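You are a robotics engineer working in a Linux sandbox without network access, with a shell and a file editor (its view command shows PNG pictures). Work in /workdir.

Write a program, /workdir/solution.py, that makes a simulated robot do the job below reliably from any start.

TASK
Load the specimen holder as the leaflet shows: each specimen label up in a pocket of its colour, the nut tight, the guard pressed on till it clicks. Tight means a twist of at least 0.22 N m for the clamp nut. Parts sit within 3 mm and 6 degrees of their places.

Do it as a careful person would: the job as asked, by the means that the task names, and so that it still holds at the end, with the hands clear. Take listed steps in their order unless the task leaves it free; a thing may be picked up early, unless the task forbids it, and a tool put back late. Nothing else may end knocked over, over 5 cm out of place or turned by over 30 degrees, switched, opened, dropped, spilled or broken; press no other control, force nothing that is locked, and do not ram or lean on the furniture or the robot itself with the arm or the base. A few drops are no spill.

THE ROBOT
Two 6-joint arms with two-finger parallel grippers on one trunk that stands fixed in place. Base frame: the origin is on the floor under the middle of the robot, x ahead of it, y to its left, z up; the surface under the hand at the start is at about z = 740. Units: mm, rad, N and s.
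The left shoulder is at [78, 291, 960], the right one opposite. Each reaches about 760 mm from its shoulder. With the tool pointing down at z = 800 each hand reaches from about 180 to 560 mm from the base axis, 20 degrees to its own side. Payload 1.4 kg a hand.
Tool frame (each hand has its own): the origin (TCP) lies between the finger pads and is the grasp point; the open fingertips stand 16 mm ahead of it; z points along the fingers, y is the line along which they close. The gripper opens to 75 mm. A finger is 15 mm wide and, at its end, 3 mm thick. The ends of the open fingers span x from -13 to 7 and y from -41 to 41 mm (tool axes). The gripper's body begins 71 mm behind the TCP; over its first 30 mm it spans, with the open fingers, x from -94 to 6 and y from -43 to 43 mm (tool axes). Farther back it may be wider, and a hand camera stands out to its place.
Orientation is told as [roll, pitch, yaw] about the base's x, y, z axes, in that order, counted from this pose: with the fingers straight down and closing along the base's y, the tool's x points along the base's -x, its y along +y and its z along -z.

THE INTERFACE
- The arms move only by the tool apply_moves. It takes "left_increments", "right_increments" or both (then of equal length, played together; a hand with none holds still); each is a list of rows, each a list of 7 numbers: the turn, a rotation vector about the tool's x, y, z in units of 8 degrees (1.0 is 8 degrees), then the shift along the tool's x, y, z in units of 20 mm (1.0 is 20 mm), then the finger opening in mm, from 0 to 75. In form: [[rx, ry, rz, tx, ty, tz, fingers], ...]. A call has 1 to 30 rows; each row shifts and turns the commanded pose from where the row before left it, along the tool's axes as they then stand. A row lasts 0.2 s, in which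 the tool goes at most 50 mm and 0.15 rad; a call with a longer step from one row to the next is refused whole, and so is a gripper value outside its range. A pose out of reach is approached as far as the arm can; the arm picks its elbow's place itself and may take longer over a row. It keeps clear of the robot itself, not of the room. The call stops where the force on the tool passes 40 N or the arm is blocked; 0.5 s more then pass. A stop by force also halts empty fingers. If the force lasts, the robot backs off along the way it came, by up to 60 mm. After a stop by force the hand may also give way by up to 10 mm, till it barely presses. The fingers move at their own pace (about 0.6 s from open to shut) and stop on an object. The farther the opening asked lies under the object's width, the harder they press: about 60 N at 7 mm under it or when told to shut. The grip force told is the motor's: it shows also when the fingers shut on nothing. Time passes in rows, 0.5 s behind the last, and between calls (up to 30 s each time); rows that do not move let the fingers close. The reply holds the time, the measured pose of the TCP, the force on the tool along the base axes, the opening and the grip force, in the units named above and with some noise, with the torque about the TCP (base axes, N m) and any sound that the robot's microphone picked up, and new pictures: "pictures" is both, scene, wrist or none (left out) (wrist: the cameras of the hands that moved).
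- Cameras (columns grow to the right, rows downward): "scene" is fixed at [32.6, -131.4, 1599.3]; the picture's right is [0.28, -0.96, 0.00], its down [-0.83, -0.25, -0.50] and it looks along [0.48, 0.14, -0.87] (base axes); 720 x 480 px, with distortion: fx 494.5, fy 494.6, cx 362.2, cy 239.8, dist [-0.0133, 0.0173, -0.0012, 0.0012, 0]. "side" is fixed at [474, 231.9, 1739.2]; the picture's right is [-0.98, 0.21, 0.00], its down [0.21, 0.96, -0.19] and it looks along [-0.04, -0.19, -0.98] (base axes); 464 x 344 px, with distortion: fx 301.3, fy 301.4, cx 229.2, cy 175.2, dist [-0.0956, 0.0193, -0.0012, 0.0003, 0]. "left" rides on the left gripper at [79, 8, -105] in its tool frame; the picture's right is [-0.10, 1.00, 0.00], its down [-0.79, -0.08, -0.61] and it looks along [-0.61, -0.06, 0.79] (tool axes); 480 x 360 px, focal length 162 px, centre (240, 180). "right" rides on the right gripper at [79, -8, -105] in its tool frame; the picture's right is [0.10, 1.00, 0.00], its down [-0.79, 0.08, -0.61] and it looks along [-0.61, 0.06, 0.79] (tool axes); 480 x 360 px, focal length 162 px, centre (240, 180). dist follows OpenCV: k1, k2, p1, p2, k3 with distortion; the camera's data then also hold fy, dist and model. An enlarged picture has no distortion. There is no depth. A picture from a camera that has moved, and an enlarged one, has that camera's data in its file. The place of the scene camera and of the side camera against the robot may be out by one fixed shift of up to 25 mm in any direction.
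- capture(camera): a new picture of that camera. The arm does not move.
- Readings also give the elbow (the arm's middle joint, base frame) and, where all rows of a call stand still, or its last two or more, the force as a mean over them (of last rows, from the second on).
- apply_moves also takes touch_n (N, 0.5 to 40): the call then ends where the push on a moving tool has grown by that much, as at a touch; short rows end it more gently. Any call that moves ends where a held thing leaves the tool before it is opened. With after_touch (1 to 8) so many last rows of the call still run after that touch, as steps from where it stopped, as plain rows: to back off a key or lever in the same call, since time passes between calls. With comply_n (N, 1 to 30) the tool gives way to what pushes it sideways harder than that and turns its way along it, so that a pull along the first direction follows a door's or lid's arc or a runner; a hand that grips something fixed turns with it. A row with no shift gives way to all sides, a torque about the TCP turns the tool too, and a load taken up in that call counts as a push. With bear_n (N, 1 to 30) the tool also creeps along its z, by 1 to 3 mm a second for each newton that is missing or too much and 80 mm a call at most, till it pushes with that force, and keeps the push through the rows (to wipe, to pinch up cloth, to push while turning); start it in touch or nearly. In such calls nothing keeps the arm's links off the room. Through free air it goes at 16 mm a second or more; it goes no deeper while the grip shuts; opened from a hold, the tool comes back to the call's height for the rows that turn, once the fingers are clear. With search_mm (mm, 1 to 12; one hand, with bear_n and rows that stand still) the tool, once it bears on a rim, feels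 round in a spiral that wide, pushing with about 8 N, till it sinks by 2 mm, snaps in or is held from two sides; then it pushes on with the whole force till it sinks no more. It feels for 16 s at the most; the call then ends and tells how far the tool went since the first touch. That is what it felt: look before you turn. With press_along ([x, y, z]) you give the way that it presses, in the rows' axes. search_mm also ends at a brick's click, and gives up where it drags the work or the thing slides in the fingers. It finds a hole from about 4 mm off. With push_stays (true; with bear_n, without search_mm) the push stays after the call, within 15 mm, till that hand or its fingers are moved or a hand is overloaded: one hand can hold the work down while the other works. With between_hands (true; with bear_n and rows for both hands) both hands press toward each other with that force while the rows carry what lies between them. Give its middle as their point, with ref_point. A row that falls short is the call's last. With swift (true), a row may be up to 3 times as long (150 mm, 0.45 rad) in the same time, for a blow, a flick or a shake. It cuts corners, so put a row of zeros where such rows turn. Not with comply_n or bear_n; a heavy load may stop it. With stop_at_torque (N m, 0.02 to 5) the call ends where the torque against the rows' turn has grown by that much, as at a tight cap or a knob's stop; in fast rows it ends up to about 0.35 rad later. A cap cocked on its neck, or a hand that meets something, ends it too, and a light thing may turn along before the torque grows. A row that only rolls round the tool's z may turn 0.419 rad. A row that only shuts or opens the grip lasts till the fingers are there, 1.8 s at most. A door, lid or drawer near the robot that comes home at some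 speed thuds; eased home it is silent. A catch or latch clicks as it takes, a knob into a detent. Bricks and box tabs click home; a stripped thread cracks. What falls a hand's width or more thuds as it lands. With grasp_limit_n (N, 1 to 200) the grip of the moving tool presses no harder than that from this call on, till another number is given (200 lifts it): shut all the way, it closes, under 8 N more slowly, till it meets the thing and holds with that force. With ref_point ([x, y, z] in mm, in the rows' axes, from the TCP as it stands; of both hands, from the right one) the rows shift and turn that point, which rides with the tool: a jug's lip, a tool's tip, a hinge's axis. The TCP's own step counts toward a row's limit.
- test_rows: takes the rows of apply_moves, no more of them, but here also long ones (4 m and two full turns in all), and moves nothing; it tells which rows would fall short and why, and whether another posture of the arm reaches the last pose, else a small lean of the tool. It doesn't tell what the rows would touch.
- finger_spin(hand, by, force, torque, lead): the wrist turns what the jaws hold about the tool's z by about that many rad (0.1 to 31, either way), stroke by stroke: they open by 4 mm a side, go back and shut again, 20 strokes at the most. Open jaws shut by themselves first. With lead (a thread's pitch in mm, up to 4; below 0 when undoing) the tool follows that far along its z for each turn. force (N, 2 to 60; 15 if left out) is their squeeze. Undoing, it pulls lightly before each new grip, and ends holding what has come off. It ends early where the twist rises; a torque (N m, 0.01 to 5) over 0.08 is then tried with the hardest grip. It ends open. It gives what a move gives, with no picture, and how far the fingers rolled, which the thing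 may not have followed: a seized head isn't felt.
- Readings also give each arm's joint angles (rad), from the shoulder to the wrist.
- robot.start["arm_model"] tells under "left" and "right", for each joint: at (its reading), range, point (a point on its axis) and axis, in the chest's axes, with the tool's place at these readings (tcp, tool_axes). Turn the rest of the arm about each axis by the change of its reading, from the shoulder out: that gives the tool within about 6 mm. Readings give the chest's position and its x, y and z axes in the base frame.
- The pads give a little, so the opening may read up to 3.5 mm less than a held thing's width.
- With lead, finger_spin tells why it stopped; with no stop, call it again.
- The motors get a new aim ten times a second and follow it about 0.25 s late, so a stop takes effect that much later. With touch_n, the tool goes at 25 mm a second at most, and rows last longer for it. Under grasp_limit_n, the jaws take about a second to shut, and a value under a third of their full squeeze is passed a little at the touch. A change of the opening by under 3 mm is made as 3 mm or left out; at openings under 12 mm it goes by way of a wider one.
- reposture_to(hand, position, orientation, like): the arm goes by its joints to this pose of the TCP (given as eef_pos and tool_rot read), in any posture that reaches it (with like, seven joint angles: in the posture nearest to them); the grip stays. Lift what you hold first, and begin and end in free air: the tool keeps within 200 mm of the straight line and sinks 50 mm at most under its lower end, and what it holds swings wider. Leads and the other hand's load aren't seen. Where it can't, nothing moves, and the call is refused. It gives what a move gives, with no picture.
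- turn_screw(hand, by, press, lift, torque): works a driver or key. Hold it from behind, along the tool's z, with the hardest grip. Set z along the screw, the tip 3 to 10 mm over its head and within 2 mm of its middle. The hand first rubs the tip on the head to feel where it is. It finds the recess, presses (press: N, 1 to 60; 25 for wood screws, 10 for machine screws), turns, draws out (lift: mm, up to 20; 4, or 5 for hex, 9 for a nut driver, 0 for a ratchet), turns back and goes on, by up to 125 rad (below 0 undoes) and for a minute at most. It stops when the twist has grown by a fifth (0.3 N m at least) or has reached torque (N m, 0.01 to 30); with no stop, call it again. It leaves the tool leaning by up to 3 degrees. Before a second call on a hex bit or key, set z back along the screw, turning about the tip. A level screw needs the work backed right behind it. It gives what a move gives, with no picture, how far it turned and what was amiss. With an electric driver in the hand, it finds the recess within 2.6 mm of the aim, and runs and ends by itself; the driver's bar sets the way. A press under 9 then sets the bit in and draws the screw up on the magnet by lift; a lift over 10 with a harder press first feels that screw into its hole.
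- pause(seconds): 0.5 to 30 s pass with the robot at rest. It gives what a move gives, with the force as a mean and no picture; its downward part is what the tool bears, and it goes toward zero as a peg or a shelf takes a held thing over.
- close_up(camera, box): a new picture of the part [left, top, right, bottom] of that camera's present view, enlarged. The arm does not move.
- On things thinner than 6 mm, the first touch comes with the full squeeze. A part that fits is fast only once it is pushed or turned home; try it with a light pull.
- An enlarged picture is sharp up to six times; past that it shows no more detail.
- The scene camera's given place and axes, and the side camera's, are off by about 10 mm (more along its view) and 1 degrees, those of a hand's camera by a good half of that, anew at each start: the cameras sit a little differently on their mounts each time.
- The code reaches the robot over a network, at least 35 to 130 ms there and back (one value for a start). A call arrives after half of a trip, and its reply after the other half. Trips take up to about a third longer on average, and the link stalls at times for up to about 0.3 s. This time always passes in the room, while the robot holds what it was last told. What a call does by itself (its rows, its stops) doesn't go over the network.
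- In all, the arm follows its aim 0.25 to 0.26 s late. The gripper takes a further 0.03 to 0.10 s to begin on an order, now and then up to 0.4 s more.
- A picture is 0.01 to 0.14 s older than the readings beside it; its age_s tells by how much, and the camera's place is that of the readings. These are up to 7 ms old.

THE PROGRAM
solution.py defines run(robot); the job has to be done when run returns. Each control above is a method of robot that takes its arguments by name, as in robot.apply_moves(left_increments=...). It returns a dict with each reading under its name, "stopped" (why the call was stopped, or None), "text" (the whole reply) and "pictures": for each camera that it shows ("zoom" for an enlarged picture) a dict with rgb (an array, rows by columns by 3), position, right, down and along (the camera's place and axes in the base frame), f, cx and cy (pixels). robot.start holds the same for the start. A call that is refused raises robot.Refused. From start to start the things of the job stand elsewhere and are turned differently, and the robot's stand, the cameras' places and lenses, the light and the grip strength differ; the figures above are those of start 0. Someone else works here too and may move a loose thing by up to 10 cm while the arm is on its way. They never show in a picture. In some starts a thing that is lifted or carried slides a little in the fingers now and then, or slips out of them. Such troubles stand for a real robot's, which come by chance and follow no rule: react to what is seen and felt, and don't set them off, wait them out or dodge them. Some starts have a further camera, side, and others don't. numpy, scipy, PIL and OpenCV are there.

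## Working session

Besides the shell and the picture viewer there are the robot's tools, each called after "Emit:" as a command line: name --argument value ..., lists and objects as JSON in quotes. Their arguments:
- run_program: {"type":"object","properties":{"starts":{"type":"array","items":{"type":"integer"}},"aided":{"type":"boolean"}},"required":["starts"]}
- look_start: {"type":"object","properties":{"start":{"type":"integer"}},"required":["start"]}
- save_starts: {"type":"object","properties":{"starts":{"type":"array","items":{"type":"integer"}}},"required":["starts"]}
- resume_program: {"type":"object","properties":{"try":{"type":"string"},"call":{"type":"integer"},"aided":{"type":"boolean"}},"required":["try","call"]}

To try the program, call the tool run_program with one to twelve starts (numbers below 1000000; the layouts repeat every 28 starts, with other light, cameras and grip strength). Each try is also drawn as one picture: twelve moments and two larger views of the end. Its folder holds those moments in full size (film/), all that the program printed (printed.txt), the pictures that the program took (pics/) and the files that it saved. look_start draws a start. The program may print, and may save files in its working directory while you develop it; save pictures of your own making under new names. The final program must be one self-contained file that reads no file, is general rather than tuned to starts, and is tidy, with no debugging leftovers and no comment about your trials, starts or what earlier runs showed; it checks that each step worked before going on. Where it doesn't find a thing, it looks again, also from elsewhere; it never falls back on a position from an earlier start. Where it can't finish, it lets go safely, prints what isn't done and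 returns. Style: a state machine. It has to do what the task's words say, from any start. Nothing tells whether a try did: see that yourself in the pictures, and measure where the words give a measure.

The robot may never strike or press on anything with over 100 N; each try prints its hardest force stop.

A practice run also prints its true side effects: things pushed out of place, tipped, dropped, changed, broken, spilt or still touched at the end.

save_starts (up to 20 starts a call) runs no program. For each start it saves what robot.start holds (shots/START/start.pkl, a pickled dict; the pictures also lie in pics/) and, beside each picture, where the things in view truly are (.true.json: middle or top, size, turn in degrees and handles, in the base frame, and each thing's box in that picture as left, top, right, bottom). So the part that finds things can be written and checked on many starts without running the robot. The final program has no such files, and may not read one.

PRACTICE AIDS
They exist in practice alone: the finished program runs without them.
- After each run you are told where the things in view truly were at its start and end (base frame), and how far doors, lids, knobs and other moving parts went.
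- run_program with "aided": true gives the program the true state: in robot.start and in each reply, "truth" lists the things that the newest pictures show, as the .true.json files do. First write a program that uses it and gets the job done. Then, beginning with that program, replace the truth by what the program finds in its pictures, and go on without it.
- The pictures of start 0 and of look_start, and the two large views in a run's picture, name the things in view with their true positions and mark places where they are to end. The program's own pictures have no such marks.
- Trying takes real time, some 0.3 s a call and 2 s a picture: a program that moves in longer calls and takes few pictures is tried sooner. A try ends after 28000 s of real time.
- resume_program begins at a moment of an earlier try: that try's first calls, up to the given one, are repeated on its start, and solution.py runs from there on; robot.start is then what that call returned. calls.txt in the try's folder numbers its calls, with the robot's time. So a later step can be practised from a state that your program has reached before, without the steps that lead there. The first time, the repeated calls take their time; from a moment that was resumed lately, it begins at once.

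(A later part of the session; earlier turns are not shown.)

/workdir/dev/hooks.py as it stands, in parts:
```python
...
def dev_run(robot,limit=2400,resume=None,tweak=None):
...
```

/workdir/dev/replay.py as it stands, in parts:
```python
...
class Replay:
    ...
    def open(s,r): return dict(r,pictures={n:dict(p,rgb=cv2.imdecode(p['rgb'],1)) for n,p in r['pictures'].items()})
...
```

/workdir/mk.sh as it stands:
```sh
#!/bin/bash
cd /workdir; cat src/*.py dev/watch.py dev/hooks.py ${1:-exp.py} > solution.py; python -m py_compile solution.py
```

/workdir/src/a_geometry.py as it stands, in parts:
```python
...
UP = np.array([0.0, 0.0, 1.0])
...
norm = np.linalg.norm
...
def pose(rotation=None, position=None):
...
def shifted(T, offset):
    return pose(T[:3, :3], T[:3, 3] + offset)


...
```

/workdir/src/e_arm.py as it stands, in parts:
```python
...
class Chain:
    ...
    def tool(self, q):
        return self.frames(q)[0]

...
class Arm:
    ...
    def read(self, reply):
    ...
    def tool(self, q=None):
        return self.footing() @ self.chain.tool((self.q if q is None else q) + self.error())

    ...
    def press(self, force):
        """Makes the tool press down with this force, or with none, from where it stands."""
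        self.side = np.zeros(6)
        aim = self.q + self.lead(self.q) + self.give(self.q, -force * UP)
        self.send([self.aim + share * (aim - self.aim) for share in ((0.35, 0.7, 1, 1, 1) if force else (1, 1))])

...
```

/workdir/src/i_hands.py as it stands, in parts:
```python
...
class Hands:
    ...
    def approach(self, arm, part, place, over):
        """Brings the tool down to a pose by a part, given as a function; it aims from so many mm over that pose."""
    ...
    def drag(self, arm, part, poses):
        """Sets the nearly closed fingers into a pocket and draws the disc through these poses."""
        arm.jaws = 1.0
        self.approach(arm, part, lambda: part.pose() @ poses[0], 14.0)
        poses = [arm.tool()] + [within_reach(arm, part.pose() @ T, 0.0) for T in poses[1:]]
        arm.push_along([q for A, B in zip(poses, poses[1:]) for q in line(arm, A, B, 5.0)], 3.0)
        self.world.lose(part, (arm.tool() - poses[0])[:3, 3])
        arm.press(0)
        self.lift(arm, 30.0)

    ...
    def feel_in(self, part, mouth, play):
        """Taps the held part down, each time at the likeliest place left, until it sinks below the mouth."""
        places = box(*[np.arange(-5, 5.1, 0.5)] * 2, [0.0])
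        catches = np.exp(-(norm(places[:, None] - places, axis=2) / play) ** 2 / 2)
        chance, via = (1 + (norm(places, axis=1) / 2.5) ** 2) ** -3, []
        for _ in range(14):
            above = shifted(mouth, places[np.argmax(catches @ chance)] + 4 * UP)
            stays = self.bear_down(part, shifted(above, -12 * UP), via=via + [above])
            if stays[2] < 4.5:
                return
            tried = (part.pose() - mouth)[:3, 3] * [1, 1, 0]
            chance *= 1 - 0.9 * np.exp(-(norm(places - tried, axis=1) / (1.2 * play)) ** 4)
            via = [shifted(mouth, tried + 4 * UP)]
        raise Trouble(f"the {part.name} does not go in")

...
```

```bash
cd /workdir && cat dev/hooks.py dev/watch.py dev/brief.py && cat src/d_parts.py
```

```text
# development only: recording, overlays, truth comparison
import pickle as _pk, os as _os, traceback as _tb
np.set_printoptions(precision=1, suppress=True, linewidth=200)
_NAME={'loading plate':'plate','holder disc':'disc','black specimen':'black','green specimen':'green','red specimen':'red','pressure plate':'pressure plate','clamp nut':'nut','thread guard':'guard'}
class Recorder:
    def __init__(s,robot):
        s.robot,s.start,s.Refused,s.log,s.n,s.truth,s.t=robot,robot.start,robot.Refused,[],0,[],0
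        s.keep('start',{},robot.start)
    def keep(s,name,k,r):
        c=dict(r); c['pictures']={n:dict(p,rgb=cv2.imencode('.png',np.asarray(p['rgb'],np.uint8))[1]) for n,p in (r.get('pictures') or {}).items()}
        s.log.append((name,k,c)); s.t=r.get('t',s.t)
        if r.get('truth'): s.truth=r['truth']
        if 'stop_at_torque' in k: s.lastM=r[[x for x in k if x.endswith('increments')][0][:-10]+'wrist_torque'][2]
        if name!='start':
            for key in ('sound','heard','sounds'):
                if r.get(key): print(f'  [{s.n}] {key}:',r[key])
            if r.get('stopped'): print(f'  [{s.n}] stopped:',r['stopped'][:90])
            for l in r.get('text','').split('\n'):
                if 'out of reach' in l: print(f'  [{s.n}] short:',l[-110:])
    def __getattr__(s,name):
        def call(**k):
            s.n+=1; r=getattr(s.robot,name)(**k); s.keep(name,k,r); return r
        return call
    def save(s):
        _pk.dump(s.log,open('rec.pkl','wb'))
_D={'fits':[],'view':None,'n':0,'robot':None,'save':True}
def _flush():
    v=_D['view']
    if v is not None and _D['save']:
        k=1.5 if v.width<600 else 1.0
        im=np.ascontiguousarray((255*(v.rgb[:,:,::-1]/255.)**0.7).astype(np.uint8))
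        cs=cv2.findContours(v.hidden.copy(),cv2.RETR_LIST,cv2.CHAIN_APPROX_NONE)[0]; cv2.drawContours(im,cs,-1,(255,120,0),1)
        im=cv2.resize(im,None,fx=k,fy=k,interpolation=cv2.INTER_CUBIC)
        for f,took in _D['fits']:
            if not hasattr(f,'rows') or f.count<10: continue
            uv=v.image(carry(f.T,f.rows[:,:3]))
            for p,ok in zip(uv,f.found):
                cv2.circle(im,tuple(np.rint(((p.clip(-999,1999)+0.5)*k-0.5)*8).astype(int)),9,((255,255,0) if ok else (255,0,255)) if took else ((0,200,255) if ok else (0,0,255)),-1,cv2.LINE_AA,3)
        if v.camera.arm: im=np.ascontiguousarray(im[::-1,::-1])
        cv2.putText(im,f"{_D['n']} {v.camera.name}",(4,16),0,0.55,(0,255,255),2)
        cv2.imwrite(f"o{_D['n']:03d}.jpg",im,[cv2.IMWRITE_JPEG_QUALITY,88])
    _D['view'],_D['fits']=None,[]
def _wrap(cls,name):
    def deco(f):
        old=getattr(cls,name); setattr(cls,name,lambda self,*a,**k: f(old,self,*a,**k))
    return deco
@_wrap(World,'look')
def _(old,self,*a,**k):
    _flush(); v=old(self,*a,**k); _D['view'],_D['n']=v,self.robot.n; return v
@_wrap(World,'take')
def _(old,self,view,predict,unknowns,fit,size,period=2*np.pi,trial=False):
    if not trial: _D['fits'].append((fit,True)); _D['took']=fit
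    r=old(self,view,predict,unknowns,fit,size,period,trial)
    if trial: _D['chi']=r
    return r
@_wrap(Fit,'refine')
def _(old,self,*a,**k):
    _D['last']=self; return old(self,*a,**k)
@_wrap(World,'measure')
def _(old,self,view,part,*a,**k):
    T0=inv(view.camera.pose())@part.pose(); _D['last']=None; ok=old(self,view,part,*a,**k); f=_D['took'] if ok else _D['last']
    if not ok and f is not None: _D['fits'].append((f,False))
    d=view.T[:3,:3]@((inv(view.camera.pose())@part.pose())[:3,3]-T0[:3,3])
    print(f"  [{_D['n']}] {part.name}{'(held)' if part.held else ''}: "+(f"sup {f.support:.2f} n {f.count} " if f is not None else '')+(f"chi {_D['chi']:.0f} moved {d}" if ok else 'NOT FOUND'))
    return ok
@_wrap(World,'calibrate')
def _(old,self,arm):
    m=self.cameras[arm.hand].mount; p=m.value.copy(); ok=old(self,arm)
    if not ok: _D['fits'].append((_D['last'],False))
    print(f"  [{_D['n']}] fingers {arm.hand} sup {_D['last'].support:.2f} mount {m.value[:3,3]} turn {np.degrees(rotv(p[:3,:3].T@m.value[:3,:3]))}")
    return ok
def report(world):
    best=world.known()
    for p in world.parts:
        T=p.pose(); print(f"PART {p.name} {T[:3,3]} yaw {np.degrees(yaw_of(T)):.1f} seen {len(p.sightings)}{'' if p in best else ' (spare)'}")
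    print('pins',[p.pin_votes.round(2).tolist() for p in world.parts if p.name=='plate'],'missing',world.missing())

def _off(arm,goal,point):
    T=arm.tool(); return f"{carry(T,point)-carry(goal,point)} {np.degrees(norm(rotv(T[:3,:3]@goal[:3,:3].T))):.1f}deg"
@_wrap(Arm,'settle')
def _(old,self,goal,point,*a,**k):
    n=self.robot.n; b=_off(self,goal,point); r=old(self,goal,point,*a,**k)
    print(f"  [{self.robot.n}] settle {b}"+(f" -> {_off(self,goal,point)} in {self.robot.n-n}" if self.robot.n>n else '')); return r
@_wrap(Hands,'reach_for')
def _(old,self,part,move):
    print(f"PICK {part.name} {part.pose()[:2,3]} {move.arm.hand} grip {move.grip} tilt {np.degrees(move.tilt):.0f} az {np.degrees(move.azimuth):.0f} cost {move.cost:.1f} final {move.final} t {self.world.robot.t:.0f}")
    old(self,part,move)
@_wrap(Hands,'drag')
def _(old,self,arm,part,poses):
    print(f"PICK drag {part.pose()[:2,3]} {arm.hand} {len(poses)} poses tilt {np.degrees(np.arccos(-poses[0][2,2])):.0f}"); old(self,arm,part,poses)
@_wrap(Hands,'bear_down')
def _(old,self,part,target,*a,**k):
    r=old(self,part,target,*a,**k); D=inv(target)@part.pose()
    print(f"  [{self.world.robot.n}] pressed {a}: off {part.pose()[:3,3]-target[:3,3]} lean {np.degrees(lean_of(D)):.1f} F {part.parent.force()}"); return r
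@_wrap(Arm,'press')
def _(old,self,force):
    z=self.tool()[2,3]; old(self,force)
    if force: print(f"  [{self.robot.n}] press {force}: dz {self.tool()[2,3]-z:.1f} F {self.force()}")
class _Saver(_pk.Pickler):
    def persistent_id(s,o):
        if isinstance(o,Recorder): return ('robot',)
        if isinstance(o,Kind): return ('kind',[k for k,v in KINDS.items() if v is o][0])
        if isinstance(o,type) and globals().get(o.__name__) is o and o.__name__!='Rotation': return ('class',o.__name__)
        if isinstance(o,View): return ('lens',[n for n,c in _D['job'].world.cameras.items() if c.lens is o][0])
        if isinstance(o,dict) and o.get('pictures'): return ('reply',{k:v for k,v in o.items() if k!='pictures'})
def _checkpoint(job,name):
    if not _D['save']: return
    st=job.state; job.state=name
    with open(f"ck{job.world.robot.n:04d}.pkl",'wb') as f: _Saver(f).dump(job)
    job.state=st
def _restore(path,r):
    f=open(path,'rb'); start=_pk.load(open(_os.path.dirname(path)+'/start.pkl','rb')); _pk.dump(start,open('start.pkl','wb'))
    class L(_pk.Unpickler):
        def persistent_load(s,p): return {'robot':lambda:r,'kind':lambda:KINDS[p[1]],'class':lambda:globals()[p[1]],'lens':lambda:View(start['pictures'][p[1]]),'reply':lambda:p[1]}[p[0]]()
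    job=L(f).load(); job.state=getattr(job,job.state); r.n=int(path[-8:-4]); return job
def _trace(name):
    old=getattr(Job,name)
    def state(self):
        r=self.world.robot
        if name in CHECKPOINTS: _checkpoint(self,name)
        if name not in QUIET: print(f"== {name} [{r.n}] t {r.t:.0f}")
        _n0=len(self.twists); nxt=old(self)
        if name=='search' and nxt.__name__=='choose' and self.arm is None: report(self.world)
        if name=='turn_nut': print(f"  [{r.n}] stroke turns {self.turns:.2f} z {self.part.place.value[2,3]:.1f} twists {self.twists[_n0:]} last {r.lastM}")
        if name=='reach_nut': print(f"  stroke tilt {np.degrees(self.stroke.tilt):.0f} az {np.degrees(self.stroke.azimuths[[0,-1]])}")
        if name=='check': print('  seated',self.part.name,self.part.place.value[:3,3]-self.seat.place,np.degrees(lean_of(self.part.place.value)).round(1))
        return nxt
    state.__name__=name; setattr(Job,name,state)
CHECKPOINTS=('choose','place'); QUIET=('choose','plan','pick','place','check','insert','turn_nut','swing_back','push_home','release')
for _n,_f in list(vars(Job).items()):
    if callable(_f) and _f.__code__.co_argcount==1 and _n not in('run','marks','open_seats') and not _n.startswith('_'): _trace(_n)
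def dev_run(robot,limit=2400,resume=None,tweak=None):
    import sys,io
    dog=_watchdog(limit); r=_D['robot']=Recorder(robot); t0=time.process_time(); out=sys.stdout; log=sys.stdout=io.StringIO()
    try:
        if resume: job=_restore(resume,r)
        else:
            job=Job(r)
            if _D['save']: _pk.dump({'pictures':{k:dict(v) for k,v in robot.start['pictures'].items()}},open('start.pkl','wb'))
        _D['job']=job
        if tweak: tweak(job)
        job.run()
    except BaseException: print('CRASH',_tb.format_exc()[-1200:])
    finally:
        sys.stdout=out; dog.cancel(); _flush(); r.save(); text=log.getvalue(); open('log.txt','w').write(text)
        if 'CRASH' in text: print(text[text.index('CRASH'):])
        print('\n'.join([l for l in text.split('\n') if l[:1].isalpha() and not l.startswith(('PICK','PART','pins','STROKE','CRASH'))][-14:]))
        print(f'calls {r.n} t {r.t:.0f} cpu {time.process_time()-t0:.0f}')
import time
import threading as _th, ctypes as _ct
class Watchdog(BaseException):
    pass
def _watchdog(limit):
    main=_th.current_thread().ident
    t=_th.Timer(limit,lambda: _ct.pythonapi.PyThreadState_SetAsyncExc(_ct.c_ulong(main),_ct.py_object(Watchdog))); t.daemon=True; t.start()
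    return t
# python dev/brief.py RUN... : the notable lines of each log
import sys,re,glob
for pat in sys.argv[1:]:
  for d in sorted(glob.glob(f'/workdir/runs/{pat}*/log.txt'),key=lambda s:int(re.search(r'start(\d+)',s).group(1))):
    out=[]; taps=0
    for l in open(d).read().split('\n'):
        m=re.match(r'PICK (.*?) \[ *(\S+) +(\S+) *\] (\w)\w+ (?:grip \(\d+, (\S+)\) tilt (\S+) az \S+ cost \S+ final (\w)|\d+ poses)',l)
        if 'pressed ()' in l: taps+=1; continue
        if taps:
            if taps>1: out.append(f'taps{taps}')
            taps=0
        if m: out.append(f"{m[1][:3]}{'' if m[7]!='F' else '>'}{m[4].upper()}{m[6] or ''}")
        elif 'NOT FOUND' in l: out.append('NF'+re.sub(r'\s+',' ',l.replace(' NOT FOUND','')))
        elif re.search(r'chi (\d+)',l) and int(re.search(r'chi (\d+)',l)[1])>30: out.append(re.sub(r'\s+',' ',re.sub(r'sup.*chi','chi',l)))
        elif 'stopped:' in l and l.startswith('  '): out.append(l.split()[0]+('blocked' if 'blocked' in l else 'SLIP' if 'left the tool' in l else l[l.index('stopped:'):][:70]))
        elif 'short:' in l or 'heard' in l: out.append(l.strip())
        elif l[:1].isalpha() and not l.startswith(('PART','pins')) and 'left the tool' not in l: out.append('<<'+l[:90]+'>>')
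        elif 'stroke turns' in l and float(l.split()[-1])>0.28: out.append('nut:'+l[l.index('turns'):])
    print(d.split('/')[-2],' '.join(out))
# ----------------------------------------------------------------------------
# The parts. Each has its origin in the middle of its underside, z up; the plate's
# pins and the disc's holes lie on their x axes.
# ----------------------------------------------------------------------------

PLATE_HALF, PLATE_TOP, PIN_TOP, PIN_OFFSET = 85.0, 16.0, 26.0, 65.0
DISC_RADIUS, DISC_TOP, POST_TOP, STUD_TOP = 75.0, 12.0, 42.0, 68.0
POCKETS = [(colour, 50 * np.array([np.cos(rad(a)), np.sin(rad(a))]))
           for colour, a in (("black", 90), ("black", 270), ("green", 150), ("green", 330), ("red", 30), ("red", 210))]
TINT = {"black": (LUM, 1), "green": (GREEN, -1), "red": (RED, -1)}


def steep(outline, height):
    return outline.eye[2] - height > norm(outline.eye[:2])


def specimen_shape(colour):
    channel, sign = TINT[colour]

    def shape(o):
        o.ring(7.0, 24.0, LUM, -1, count=28)
        o.ring(*((15.0, 23.0) if steep(o, 24) else (14.0, 24.0)), channel, sign, side="far")
        o.ring(15.0, 1.0, channel, sign, side="near")
        o.flanks(15.0, 1.0, 23.0, channel, sign)
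    return shape


def guard_shape(o):
    o.ring(*((12.0, 18.0) if steep(o, 21) else (9.0, 21.0)), LUM, 1, side="far")
    o.ring(12.0, 0.0, LUM, 1, side="near")
    o.flanks(12.0, 0.0, 18.0, LUM, 1)


def nut_shape(o):
    a = np.arange(64) * 2 * np.pi / 64 + np.pi / 64
    radial = np.stack([np.cos(a), np.sin(a), 0 * a], 1)
    across = np.cross(UP, radial)
    radius, rise = 19.95 + 0.5 * np.cos(16 * a), -8.0 * np.sin(16 * a)
    tangent = across * radius[:, None] + radial * rise[:, None]
    points = radial * radius[:, None]
    facing = (radial * (o.eye - points)).sum(1) / norm(o.eye - points, axis=1)
    collar = (radial @ o.eye - 18.0) * 3.5 > 2.0 * o.eye[2]
    for keep, z in ((facing < -0.1, 13.0), ((facing > 0.1) & ~collar, 3.5)):
        o.add(points[keep] + z * UP, tangent[keep] / 21, radial[keep], GOLD, -1)
    o.add(18.0 * radial[collar], across[collar], radial[collar], GOLD, -1)
    o.flanks(20.3, 3.5, 13.0, GOLD, -1, count=3)
    o.ring(4.25, 14.0, GOLD, 0, count=20)


def pressure_plate_shape(o):
    o.ring(60.0, 6.0, LUM, 0, count=60, side="far")
    o.ring(60.0, 0.0, LUM, 1, count=60, side="near")
    o.ring(20.0, 19.0, LUM, 0, count=30)
    o.ring(13.5, 19.0, LUM, 0, count=30)
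    o.solid(20.0, 6.0, 19.0)


def disc_shape(o):
    for colour, centre in POCKETS:
        channel, sign = TINT[colour]
        o.ring(20.35, DISC_TOP, channel, sign, centre, 24)
        o.ring(17.0, DISC_TOP, channel, -sign, centre, 16)
    o.ring(DISC_RADIUS, DISC_TOP, LUM, 0, count=48, side="far")
    for way in (-1, 1):
        o.ring(5.3, DISC_TOP, LUM, 1, (way * PIN_OFFSET, 0), 8)
    o.solid(13.0, DISC_TOP, POST_TOP)
    o.solid(4.0, POST_TOP, STUD_TOP)


def plate_shape(o):
    for k in range(4):
        R = rotm([0, 0, k * np.pi / 2])
        z = 0.5 if (o.eye - PLATE_HALF * R[:, 0]) @ R[:, 0] > 0 else PLATE_TOP - 0.5
        o.line(R @ [PLATE_HALF, -80, z], R @ [PLATE_HALF, 80, z], R[:, 0], LUM, 1, 40)


def pins_shape(o, yaw):
    for way in (-1, 1):
        o.ring(3.0, PIN_TOP, LUM, -1, way * PIN_OFFSET * rotm([0, 0, yaw])[:2, 0], 12)


def fingers_shape(opening):
    """The fingers' silhouette in the hand's camera, in the tool's frame."""
    g = opening / 2
    edges = [((7, g + 0.6, 16), (7, g + 2.2, 16), UP, 4), ((5, g, 16), (-2, g, 16), (0, -1, 0), 6),
             ((-8.1, g, 13), (-32.1, g, -20), (0, -1, 0), 20), ((7, g + 3, 14), (6.5, g + 7, -6), (0, 1, 0), 12),
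             ((6, g + 10.7, -16), (5.5, g + 19.6, -36), (0, 1, 0), 12)]

    def shape(o):
        for mirror in (np.array([1, 1, 1]), np.array([1, -1, 1])):
            for a, b, outward, count in edges:
                o.line(mirror * a, mirror * b, mirror * outward, LUM, 1, count)
    return shape


class Kind:
    """solids: upright cylinders (radius, low, high); grips: (width, height of the fingertips) of each way to hold it;
    period: the turn after which it looks the same, 0 if it is round."""

    def __init__(self, shape, solids, grips=(), period=0.0, weight=0.0, number=1):
        self.shape, self.solids, self.grips = shape, solids, grips
        self.period, self.weight, self.number = period, weight, number
        self.radius, self.height = solids[0][0], solids[-1][2]


KINDS = {
    "plate": Kind(plate_shape, [(PLATE_HALF, 0, PLATE_TOP)], period=np.pi / 2),
    "disc": Kind(disc_shape, [(DISC_RADIUS, 0, DISC_TOP), (13, DISC_TOP, POST_TOP), (4, POST_TOP, STUD_TOP)],
                 [(26, 22), (8, 53)], period=np.pi, weight=4.5),
    "pressure plate": Kind(pressure_plate_shape, [(60, 0, 6), (20, 6, 19)], [(40, 8)], weight=2.5),
    "nut": Kind(nut_shape, [(21, 0, 14)], [(41, 2.5)], weight=1.0),
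    "guard": Kind(guard_shape, [(12, 0, 21)], [(24, 6), (24, 12)]),
    **{colour: Kind(specimen_shape(colour), [(15, 0, 24)], [(30, 12.5)], number=2) for colour in TINT}}
```

```bash
cd /workdir && python - <<'E'
import re
p='src/i_hands.py'; s=open(p).read()
s=s.replace("""        self.approach(arm, part, lambda: part.pose() @ poses[0], 14.0)
        poses = [arm.tool()]""","""        self.approach(arm, part, lambda: part.pose() @ poses[0], 14.0)
        arm.press(3.0)
        poses = [arm.tool()]""")
s=s.replace("""        chance, via = (1 + (norm(places, axis=1) / 2.5) ** 2) ** -3, []
        for _ in range(14):
            above = shifted(mouth, places[np.argmax(catches @ chance)] + 4 * UP)
""","""        chance, via, drift = (1 + (norm(places, axis=1) / 2.5) ** 2) ** -3, [], np.zeros(3)
        for _ in range(16):
            place = places[np.argmax(catches @ chance)]
            above = shifted(mouth, place - drift + 4 * UP)
""")
s=s.replace("""            via = [shifted(mouth, tried + 4 * UP)]
""","""            via, drift = [shifted(mouth, tried + 4 * UP)], np.clip(drift + 0.5 * (tried - place), -3, 3)
""")
open(p,'w').write(s)
E
cat > exp.py <<'E'
def run(robot):
    dev_run(robot)
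E
./mk.sh
```

```text
(no output)
```

Emit:
run_program --starts '[0,6,18,3]'

```text
start 0: the program ran to its end; ended at 929 s after 446 calls; force stops 0; side effects: none; picture: runs/027_start0/film.png
truly, at the start (base frame, mm): loading plate middle [573.0, -61.0, 753.0], turned -127.0 degrees; holder disc middle [743.0, 151.0, 774.0], turned -124.0 degrees; black specimen middle [368.0, -256.0, 752.0], turned -120.0 degrees; green specimen middle [529.0, -286.0, 752.0], turned 58.0 degrees; red specimen middle [504.0, 122.0, 752.0], turned 43.0 degrees; black specimen middle [342.0, -158.0, 752.0], turned 136.0 degrees; green specimen middle [261.0, -76.0, 752.0], turned 118.0 degrees; red specimen middle [378.0, 16.0, 752.0], turned -1.0 degrees; pressure plate middle [584.0, 265.0, 749.0], turned 107.0 degrees; clamp nut middle [395.0, -131.0, 747.0], turned 135.0 degrees; thread guard middle [431.0, 154.0, 750.0], turned -151.0 degrees; black plug middle [206.0, -238.0, 747.0], turned 45.0 degrees; red plug middle [146.0, -151.0, 747.0], turned 45.0 degrees; blue plug middle [221.0, -296.0, 747.0], turned 45.0 degrees; rectifier middle [311.0, -431.0, 791.0], turned -135.0 degrees
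truly, at the end (base frame, mm): loading plate middle [573.0, -61.0, 753.0], turned -127.0 degrees; holder disc middle [547.0, -81.0, 791.0], turned -156.0 degrees; black specimen middle [501.0, -101.0, 772.0], turned -154.0 degrees; green specimen middle [541.0, -131.0, 772.0], turned 132.0 degrees; red specimen middle [587.0, -111.0, 772.0], turned -23.0 degrees; black specimen middle [593.0, -61.0, 772.0], turned 130.0 degrees; green specimen middle [553.0, -31.0, 772.0], turned 160.0 degrees; red specimen middle [506.0, -51.0, 772.0], turned -55.0 degrees; pressure plate middle [546.0, -81.0, 793.0], turned 24.0 degrees; clamp nut middle [547.0, -81.0, 814.0], turned -126.0 degrees; thread guard middle [431.0, 154.0, 750.0], turned -151.0 degrees; blue plug middle [221.0, -296.0, 747.0], turned 45.0 degrees; rectifier middle [311.0, -431.0, 791.0], turned -135.0 degrees; black plug middle [206.0, -238.0, 747.0], turned 45.0 degrees; red plug middle [146.0, -151.0, 747.0], turned 45.0 degrees; hull cell middle [152.0, -562.0, 811.0], turned -135.0 degrees
Trouble: the nut is not where it was
Trouble: the fingers do not come round the nut
Trouble: the fingers do not come round the nut
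Trouble: the fingers do not come round the nut
Trouble: the fingers do not come round the nut
Trouble: the fingers do not come round the nut
Trouble: the fingers do not come round the nut
Trouble: the fingers do not come round the nut
Not done: guard, tightening the nut
calls 446 t 929 cpu 87

start 6: the program ran to its end; ended at 815 s after 397 calls; force stops 0; side effects: none; picture: runs/027_start6/film.png
truly, at the start (base frame, mm): loading plate middle [513.0, -131.0, 753.0], turned -135.0 degrees; holder disc middle [690.0, -38.0, 774.0], turned 53.0 degrees; black specimen middle [426.0, -21.0, 752.0], turned -96.0 degrees; green specimen middle [545.0, -283.0, 752.0], turned 83.0 degrees; red specimen middle [424.0, -460.0, 752.0], turned 72.0 degrees; black specimen middle [338.0, -154.0, 752.0], turned -40.0 degrees; green specimen middle [348.0, -268.0, 752.0], turned 116.0 degrees; red specimen middle [359.0, -347.0, 752.0], turned -26.0 degrees; pressure plate middle [545.0, 118.0, 749.0], turned 21.0 degrees; clamp nut middle [199.0, -119.0, 747.0], turned -137.0 degrees; thread guard middle [289.0, -40.0, 750.0], turned -31.0 degrees; black plug middle [170.0, -344.0, 747.0], turned 45.0 degrees; blue plug middle [186.0, -402.0, 747.0], turned 45.0 degrees; rectifier middle [276.0, -537.0, 791.0], turned -135.0 degrees; leaflet middle [729.0, -329.0, 873.0], turned -131.0 degrees
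truly, at the end (base frame, mm): loading plate middle [513.0, -131.0, 753.0], turned -135.0 degrees; holder disc middle [513.0, -131.0, 791.0], turned 44.0 degrees; black specimen middle [548.0, -95.0, 772.0], turned -103.0 degrees; green specimen middle [500.0, -82.0, 772.0], turned -162.0 degrees; red specimen middle [561.0, -145.0, 772.0], turned 114.0 degrees; black specimen middle [477.0, -166.0, 772.0], turned -33.0 degrees; green specimen middle [525.0, -180.0, 772.0], turned 69.0 degrees; red specimen middle [465.0, -117.0, 772.0], turned -52.0 degrees; pressure plate middle [513.0, -131.0, 793.0], turned 5.0 degrees; clamp nut middle [513.0, -131.0, 810.0], turned -57.0 degrees; thread guard middle [513.0, -131.0, 829.0], turned -56.0 degrees; black plug middle [170.0, -344.0, 747.0], turned 45.0 degrees; blue plug middle [186.0, -402.0, 747.0], turned 45.0 degrees; rectifier middle [276.0, -537.0, 791.0], turned -135.0 degrees
Trouble: the black is not where it was
The holder is loaded.
calls 397 t 815 cpu 85

start 18: the program ran to its end; ended at 174 s after 102 calls; force stops 0; side effects: none; picture: runs/027_start18/film.png
truly, at the start (base frame, mm): loading plate middle [559.0, 23.0, 753.0], turned -96.0 degrees; holder disc middle [524.0, 247.0, 774.0], turned 86.0 degrees; black specimen middle [645.0, 154.0, 752.0], turned 42.0 degrees; green specimen middle [419.0, -107.0, 752.0], turned -31.0 degrees; red specimen middle [417.0, -38.0, 752.0], turned -138.0 degrees; black specimen middle [338.0, 32.0, 752.0], turned 173.0 degrees; green specimen middle [513.0, -223.0, 752.0], turned 2.0 degrees; red specimen middle [544.0, -138.0, 752.0], turned -109.0 degrees; pressure plate middle [359.0, 179.0, 749.0], turned -179.0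 degrees; clamp nut middle [346.0, -213.0, 747.0], turned 172.0 degrees; thread guard middle [691.0, 49.0, 750.0], turned -136.0 degrees; red plug middle [360.0, -353.0, 747.0], turned 90.0 degrees; yellow plug middle [412.0, -473.0, 747.0], turned 90.0 degrees; black plug middle [464.0, -373.0, 747.0], turned 90.0 degrees; blue plug middle [516.0, -403.0, 747.0], turned 90.0 degrees
truly, at the end (base frame, mm): loading plate middle [559.0, 23.0, 753.0], turned -96.0 degrees; holder disc middle [524.0, 247.0, 774.0], turned 86.0 degrees; black specimen middle [645.0, 154.0, 752.0], turned 42.0 degrees; green specimen middle [419.0, -107.0, 752.0], turned -31.0 degrees; red specimen middle [417.0, -38.0, 752.0], turned -138.0 degrees; black specimen middle [338.0, 32.0, 752.0], turned 173.0 degrees; green specimen middle [513.0, -223.0, 752.0], turned 2.0 degrees; red specimen middle [544.0, -138.0, 752.0], turned -109.0 degrees; pressure plate middle [359.0, 179.0, 749.0], turned -179.0 degrees; clamp nut middle [346.0, -213.0, 747.0], turned 172.0 degrees; thread guard middle [308.0, -82.0, 750.0], turned -157.0 degrees; red plug middle [360.0, -353.0, 747.0], turned 90.0 degrees; black plug middle [464.0, -373.0, 747.0], turned 90.0 degrees; yellow plug middle [412.0, -473.0, 747.0], turned 90.0 degrees; blue plug middle [516.0, -403.0, 747.0], turned 90.0 degrees
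Trouble: the guard is not held as it should be
Trouble: the guard is not held as it should be
Trouble: the guard is not held as it should be
Trouble: the guard is not held as it should be
Trouble: the guard is not held as it should be
Trouble: the guard is not held as it should be
Trouble: the guard is not held as it should be
Trouble: the guard is not held as it should be
Trouble: the guard is not held as it should be
Trouble: the guard is not held as it should be
Trouble: the guard is not held as it should be
Trouble: the guard is not held as it should be
Not done: disc, black, black, green, green, red, red, pressure plate, nut, guard, tightening the nut
calls 102 t 174 cpu 35

start 3: the program ran to its end; ended at 1324 s after 614 calls; force stops 0; side effects: none; picture: runs/027_start3/film.png
truly, at the start (base frame, mm): loading plate middle [607.0, -92.0, 753.0], turned 47.0 degrees; holder disc middle [792.0, 133.0, 774.0], turned -44.0 degrees; black specimen middle [351.0, -278.0, 752.0], turned -8.0 degrees; green specimen middle [444.0, -49.0, 752.0], turned -1.0 degrees; red specimen middle [530.0, -199.0, 752.0], turned -120.0 degrees; black specimen middle [463.0, -175.0, 752.0], turned -171.0 degrees; green specimen middle [263.0, -169.0, 752.0], turned -179.0 degrees; red specimen middle [359.0, -190.0, 752.0], turned 120.0 degrees; pressure plate middle [573.0, 154.0, 749.0], turned 146.0 degrees; clamp nut middle [425.0, 23.0, 747.0], turned 148.0 degrees; thread guard middle [363.0, -48.0, 750.0], turned 6.0 degrees; rectifier middle [346.0, -467.0, 791.0], turned -135.0 degrees; blue plug middle [257.0, -332.0, 747.0], turned 45.0 degrees; black plug middle [241.0, -274.0, 747.0], turned 45.0 degrees; red plug middle [182.0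, -186.0, 747.0], turned 45.0 degrees; hull cell middle [187.0, -598.0, 811.0], turned -135.0 degrees
truly, at the end (base frame, mm): loading plate middle [607.0, -92.0, 753.0], turned 47.0 degrees; holder disc middle [608.0, -92.0, 791.0], turned -133.0 degrees; green specimen middle [623.0, -140.0, 772.0], turned -14.0 degrees; red specimen middle [558.0, -81.0, 772.0], turned -123.0 degrees; black specimen middle [573.0, -128.0, 772.0], turned -154.0 degrees; green specimen middle [593.0, -44.0, 772.0], turned 139.0 degrees; red specimen middle [656.0, -102.0, 772.0], turned 159.0 degrees; pressure plate middle [608.0, -92.0, 793.0], turned 108.0 degrees; clamp nut middle [608.0, -92.0, 811.0], turned -142.0 degrees; thread guard middle [363.0, -48.0, 750.0], turned 6.0 degrees; black plug middle [241.0, -274.0, 747.0], turned 45.0 degrees; blue plug middle [257.0, -332.0, 747.0], turned 45.0 degrees; red plug middle [182.0, -186.0, 747.0], turned 45.0 degrees; rectifier middle [346.0, -467.0, 791.0], turned -135.0 degrees; hull cell middle [187.0, -598.0, 811.0], turned -135.0 degrees
Trouble: the nut is not where it was
Trouble: the fingers do not come round the nut
Trouble: the fingers do not come round the nut
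Trouble: the fingers do not come round the nut
Trouble: the fingers do not come round the nut
Trouble: the fingers do not come round the nut
Trouble: the fingers do not come round the nut
Trouble: the fingers do not come round the nut
Trouble: the fingers do not come round the nut
Not done: guard, tightening the nut
calls 614 t 1324 cpu 138
```

```bash
cd /workdir && python dev/brief.py 027 && grep -n "reach_nut" -A32 runs/027_start0/log.txt | head -120
```

```text
027_start0 disL50 taps12 bla>R-10 blaR20 taps2 blaL40 greL30 taps2 greR35 redR25 redR40 NF [192] red(held): sup 0.29 n 34 preL35 taps2 nutR30 nutR50 NF [266] nut: sup 0.71 n 70 <<Trouble: the nut is not where it was>> nutR50 <<Trouble: the fingers do not come round the nut>> nutR50 NF [309] pressure plate: sup 0.40 n 98  [309] nut: chi 36 moved [-2.8 -1.7 3.4] <<Trouble: the fingers do not come round the nut>> nutR50 NF [334] pressure plate: sup 0.42 n 99  [334] nut: chi 65 moved [-6.1 -2. -1.5] <<Trouble: the fingers do not come round the nut>> nutR50 NF [356] pressure plate: sup 0.35 n 86  [356] nut: chi 42 moved [-4.1 -3.9 0.1] <<Trouble: the fingers do not come round the nut>> nutR45 NF [377] pressure plate: sup 0.40 n 86  [377] nut: chi 39 moved [-3.7 -3. -0.1] NF [388] pressure plate: sup 0.36 n 81 <<Trouble: the fingers do not come round the nut>> nutR40 NF [413] pressure plate: sup 0.18 n 79  [413] nut: chi 49 moved [-6.6 -1. -1.6] <<Trouble: the fingers do not come round the nut>> nutR35 NF [439] pressure plate: sup 0.16 n 73 <<Trouble: the fingers do not come round the nut>> <<Not done: guard, tightening the nut>>
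027_start3 draL draL draL disL63 blaR20 taps2 blaR35 NF [130] black(held): sup 0.89 n 18 greR35 gre>R-5 greR35 redR25 taps3 redR35 NF [231] red(held): sup 0.39 n 33 pre>L20 preR30 taps4 nutR30 NF [291] nut: sup 0.73 n 85 <<Trouble: the nut is not where it was>> nutR30 nutR45 <<Trouble: the fingers do not come round the nut>> nutR45 <<Trouble: the fingers do not come round the nut>> nutR45 <<Trouble: the fingers do not come round the nut>> nutR45 <<Trouble: the fingers do not come round the nut>> nutR45 <<Trouble: the fingers do not come round the nut>> nutR45 <<Trouble: the fingers do not come round the nut>> nutR45 <<Trouble: the fingers do not come round the nut>> nutR45 <<Trouble: the fingers do not come round the nut>> <<Not done: guard, tightening the nut>>
027_start6 disR45 blaR15 NF [45] black: sup 0.01 n 78 <<Trouble: the black is not where it was>> blaR10 taps2 blaR20 greR15 greR10 redR10 redR25 taps2 preR35 taps4 nutR-25 nutR15 nut:turns 6.09 z 46.2 twists [0.26, 0.43] last 0.67 guaR15 NF [385] disc: sup 0.46 n 13 taps3 [391] heard: snap <<The holder is loaded.>>
027_start18 gua>L48 NF [28] guard(held): sup 0.40 n 50 NF [30] guard(held): sup 0.52 n 50 <<Trouble: the guard is not held as it should be>> NF [34] guard(held): sup 0.28 n 50 NF [36] guard(held): sup 0.54 n 50 <<Trouble: the guard is not held as it should be>> NF [40] guard(held): sup 0.36 n 50 NF [42] guard(held): sup 0.52 n 50 <<Trouble: the guard is not held as it should be>> NF [46] guard(held): sup 0.40 n 50 NF [48] guard(held): sup 0.42 n 50 <<Trouble: the guard is not held as it should be>> NF [52] guard(held): sup 0.40 n 50 NF [54] guard(held): sup 0.50 n 50 <<Trouble: the guard is not held as it should be>> NF [58] guard(held): sup 0.40 n 50 NF [60] guard(held): sup 0.40 n 50 <<Trouble: the guard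 is not held as it should be>> NF [64] guard(held): sup 0.38 n 50 NF [66] guard(held): sup 0.42 n 50 <<Trouble: the guard is not held as it should be>> NF [70] guard(held): sup 0.42 n 50 NF [72] guard(held): sup 0.44 n 50 <<Trouble: the guard is not held as it should be>> NF [76] guard(held): sup 0.40 n 50 NF [78] guard(held): sup 0.48 n 50 <<Trouble: the guard is not held as it should be>> NF [82] guard(held): sup 0.40 n 50 NF [84] guard(held): sup 0.42 n 50 <<Trouble: the guard is not held as it should be>> NF [88] guard(held): sup 0.40 n 50 NF [90] guard(held): sup 0.40 n 50 <<Trouble: the guard is not held as it should be>> NF [94] guard(held): sup 0.40 n 50 NF [96] guard(held): sup 0.44 n 50 <<Trouble: the guard is not held as it should be>> <<Not done: disc, black, black, green, green, red, red, pressure plate, nut, guard, tighteni>>
195:== reach_nut [248] t 535
196-PICK nut [572.5 -55.9] right grip (41, 4.0) tilt 50 az 88 cost 0.0 final True t 535
197-  [250] nut: sup 0.92 n 79 chi 2 moved [1.  0.1 1.2]
198-  [253] nut: sup 0.75 n 81 chi 15 moved [3.1 0.4 1.4]
199-  [253] settle [ 1.3 -0.3  3.3] 0.5deg
200-  [258] settle [5.5 0.1 4.1] 1.1deg -> [-0.9 -0.3  1.2] 0.8deg in 4
201-  stroke tilt 50 az [ 88.5 -37.5]
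202-  [263] stroke turns 0.35 z 52.7 twists [0.14] last 0.14
203-  [266] pressure plate: sup 0.90 n 99 chi 12 moved [ 4.6 -0.7  0.7]
204-  [266] nut: sup 0.71 n 70 NOT FOUND
205-Trouble: the nut is not where it was
206-== recover [266] t 573
207-== search [268] t 576
208:== reach_nut [268] t 576
209-PICK nut [573.3 -55.4] right grip (41, 4.0) tilt 50 az 88 cost 0.0 final True t 576
210-  [271] nut: sup 0.99 n 78 chi 4 moved [-1.9  0.6  1.5]
211-  [274] nut: sup 0.78 n 79 chi 3 moved [ 1.2 -0.1  1. ]
212-  [275] settle [ 7.5  0.  12.5] 2.2deg -> [ 0.8 -0.6 -0.3] 0.4deg in 1
213-  [278] settle [-3.8 -2.3 -7.7] 1.4deg -> [ 0.1 -0.2 -0.6] 0.6deg in 2
214-  stroke tilt 50 az [ 88.5 -37.5]
215-  [283] stroke turns 0.70 z 52.8 twists [0.11] last 0.11
216-  [286] pressure plate: sup 0.90 n 102 chi 7 moved [-0.4 -1.9 -3.7]
217-  [286] nut: sup 0.80 n 65 chi 2 moved [ 0.1 -0.3  0.1]
218-  [286] settle [-6.8  5.8 -9.1] 2.5deg
219-Trouble: the fingers do not come round the nut
220-== recover [286] t 612
221-== search [288] t 616
222:== reach_nut [288] t 616
223-PICK nut [573.4 -55.6] right grip (41, 4.0) tilt 50 az 88 cost 0.0 final True t 616
224-  [291] nut: sup 0.97 n 79 chi 4 moved [-1.   0.7  1.8]
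225-  [294] nut: sup 0.75 n 79 chi 12 moved [3.1 0.5 2. ]
226-  [297] settle [ 3.1 -1.2  6.9] 0.7deg -> [0.7 0.3 0.4] 0.5deg in 3
227-  [301] settle [3.7 0.3 6.9] 1.2deg -> [-0.3 -0.1 -1.2] 0.7deg in 3
228-  stroke tilt 50 az [ 88.4 -37.6]
229-  [306] stroke turns 1.04 z 52.5 twists [0.07] last 0.07
230-  [309] pressure plate: sup 0.40 n 98 NOT FOUND
231-  [309] nut: sup 0.67 n 73 chi 36 moved [-2.8 -1.7  3.4]
232-  [313] settle [ -5.1   7.3 -13. ] 2.8deg -> [-0.2 -0.5  7.3] 0.9deg in 4
233-Trouble: the fingers do not come round the nut
234-== recover [313] t 665
235-== search [315] t 668
236:== reach_nut [315] t 668
237-PICK nut [570.6 -57.2] right grip (41, 4.0) tilt 50 az 88 cost 0.0 final True t 668
238-  [317] nut: sup 0.88 n 86 chi 9 moved [-2.7  0.9  1.7]
239-  [320] nut: sup 0.80 n 84 chi 10 moved [3.3 0.2 2.3]
240-  [321] settle [ 0.1 -2.8  6.1] 1.2deg -> [-0.7 -2.7 -2.5] 1.4deg in 1
241-  [326] settle [-0.  -2.5 13.4] 0.6deg -> [-1.1 -0.8 -2.3] 0.2deg in 4
242-  stroke tilt 50 az [ 88.4 -37.6]
243-  [331] stroke turns 1.39 z 56.8 twists [0.09] last 0.09
244-  [334] pressure plate: sup 0.42 n 99 NOT FOUND
245-  [334] nut: sup 0.90 n 87 chi 65 moved [-6.1 -2.  -1.5]
246-  [338] settle [-1.9  6.2 -9.2] 2.8deg -> [ -3.3  -1.3 -10.1] 2.8deg in 4
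247-Trouble: the fingers do not come round the nut
248-== recover [338] t 715
249-== search [340] t 718
250:== reach_nut [340] t 718
251-PICK nut [565.1 -58.9] right grip (41, 4.0) tilt 50 az 89 cost 0.0 final True t 718
252-  [343] nut: sup 0.87 n 86 chi 24 moved [-3.1 -2.7 -0.4]
253-  [346] nut: sup 0.69 n 85 chi 20 moved [-1.5 -2.   1.5]
254-  [347] settle [3.9 2.9 3.9] 1.1deg -> [1.6 1.6 2.5] 0.3deg in 1
255-  [349] settle [ 2.3  1.5 15.3] 1.4deg -> [-0.8 -0.  -1.5] 0.5deg in 1
256-  stroke tilt 50 az [ 88.5 -37.5]
257-  [354] stroke turns 1.74 z 56.5 twists [0.07] last 0.07
258-  [356] pressure plate: sup 0.35 n 86 NOT FOUND
259-  [356] nut: sup 0.88 n 86 chi 42 moved [-4.1 -3.9  0.1]
260-  [360] settle [10.6  8.4 12.2] 2.1deg -> [-2.  -0.6 -5.2] 1.9deg in 4
261-Trouble: the fingers do not come round the nut
262-== recover [360] t 758
263-== search [362] t 761
264:== reach_nut [362] t 761
265-PICK nut [560.  -66.1] right grip (41, 4.0) tilt 45 az 88 cost 0.0 final True t 761
266-  [364] nut: sup 0.92 n 84 chi 0 moved [0.6 0.4 0.3]
267-  [367] nut: sup 0.74 n 86 chi 3 moved [1.8 0.5 0.9]
268-  [367] settle [-1.1 -2.2 -0.5] 0.4deg
269-  [369] settle [ 1.4 -1.3 -0.3] 0.3deg -> [ 0.5 -0.3 -1.4] 0.6deg in 1
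270-  stroke tilt 45 az [ 88.1 -37.9]
271-  [374] stroke turns 2.09 z 56.5 twists [0.11] last 0.11
272-  [377] pressure plate: sup 0.40 n 86 NOT FOUND
273-  [377] nut: sup 0.80 n 82 chi 39 moved [-3.7 -3.  -0.1]
274-  [381] settle [ 4.1 10.3  1.7] 1.7deg -> [ 0.6 -4.  -0.4] 1.6deg in 4
275-  [386] stroke turns 2.44 z 56.0 twists [0.12] last 0.12
276-  [388] pressure plate: sup 0.36 n 81 NOT FOUND
277-  [388] nut: sup 0.87 n 85 chi 24 moved [-0.1 -0.3 -0. ]
278-  [392] settle [7.5 6.7 9.2] 1.4deg -> [-2.3 -1.  -4.4] 2.2deg in 4
279-Trouble: the fingers do not come round the nut
280-== recover [392] t 821
281-== search [394] t 824
282:== reach_nut [394] t 824
283-PICK nut [555.6 -68.9] right grip (41, 4.0) tilt 40 az 88 cost 0.0 final True t 824
284-  [396] nut: sup 0.88 n 84 chi 0 moved [0.8 0.3 0.6]
285-  [399] nut: sup 0.74 n 85 chi 7 moved [2.5 1.2 1.3]
286-  [400] settle [ 6.2 -0.8 10.3] 1.8deg -> [ 0.9 -0.7 -0.7] 0.3deg in 1
287-  [405] settle [ 4.2  0.7 15.2] 1.7deg -> [-1.7 -0.9 -0.8] 0.3deg in 4
288-  stroke tilt 40 az [ 88. -38.]
289-  [410] stroke turns 2.79 z 55.2 twists [0.14] last 0.14
290-  [413] pressure plate: sup 0.18 n 79 NOT FOUND
291-  [413] nut: sup 0.90 n 81 chi 49 moved [-6.6 -1.  -1.6]
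292-  [417] settle [16.6  8.  10.5] 3.0deg -> [14.9  7.4  9.8] 3.6deg in 4
293-Trouble: the fingers do not come round the nut
294-== recover [417] t 871
295-== search [419] t 874
296:== reach_nut [419] t 874
297-PICK nut [549.3 -69.4] right grip (41, 4.0) tilt 35 az 88 cost 0.0 final True t 874
298-  [422] nut: sup 0.90 n 84 chi 6 moved [ 3.8 -0.8  1.4]
299-  [425] nut: sup 0.82 n 85 chi 11 moved [3.3 0.9 1.5]
300-  [427] settle [ 4.3 -1.6  5.6] 1.0deg -> [ 0.9 -0.1 -4.7] 0.6deg in 2
301-  [431] settle [ 7.2  1.8 10. ] 1.8deg -> [-2.8 -0.6 -5.7] 1.3deg in 3
302-  stroke tilt 35 az [ 88.2 -37.8]
303-  [436] stroke turns 3.14 z 54.4 twists [0.06] last 0.06
304-  [439] pressure plate: sup 0.16 n 73 NOT FOUND
305-  [439] nut: sup 0.84 n 83 chi 27 moved [-5.  -5.1 -5.9]
306-  [443] settle [12.3 12.6 12. ] 3.7deg -> [10.4 10.6 11.1] 3.4deg in 4
307-Trouble: the fingers do not come round the nut
308-== recover [443] t 921
309-== finish [445] t 924
310-Not done: guard, tightening the nut
```

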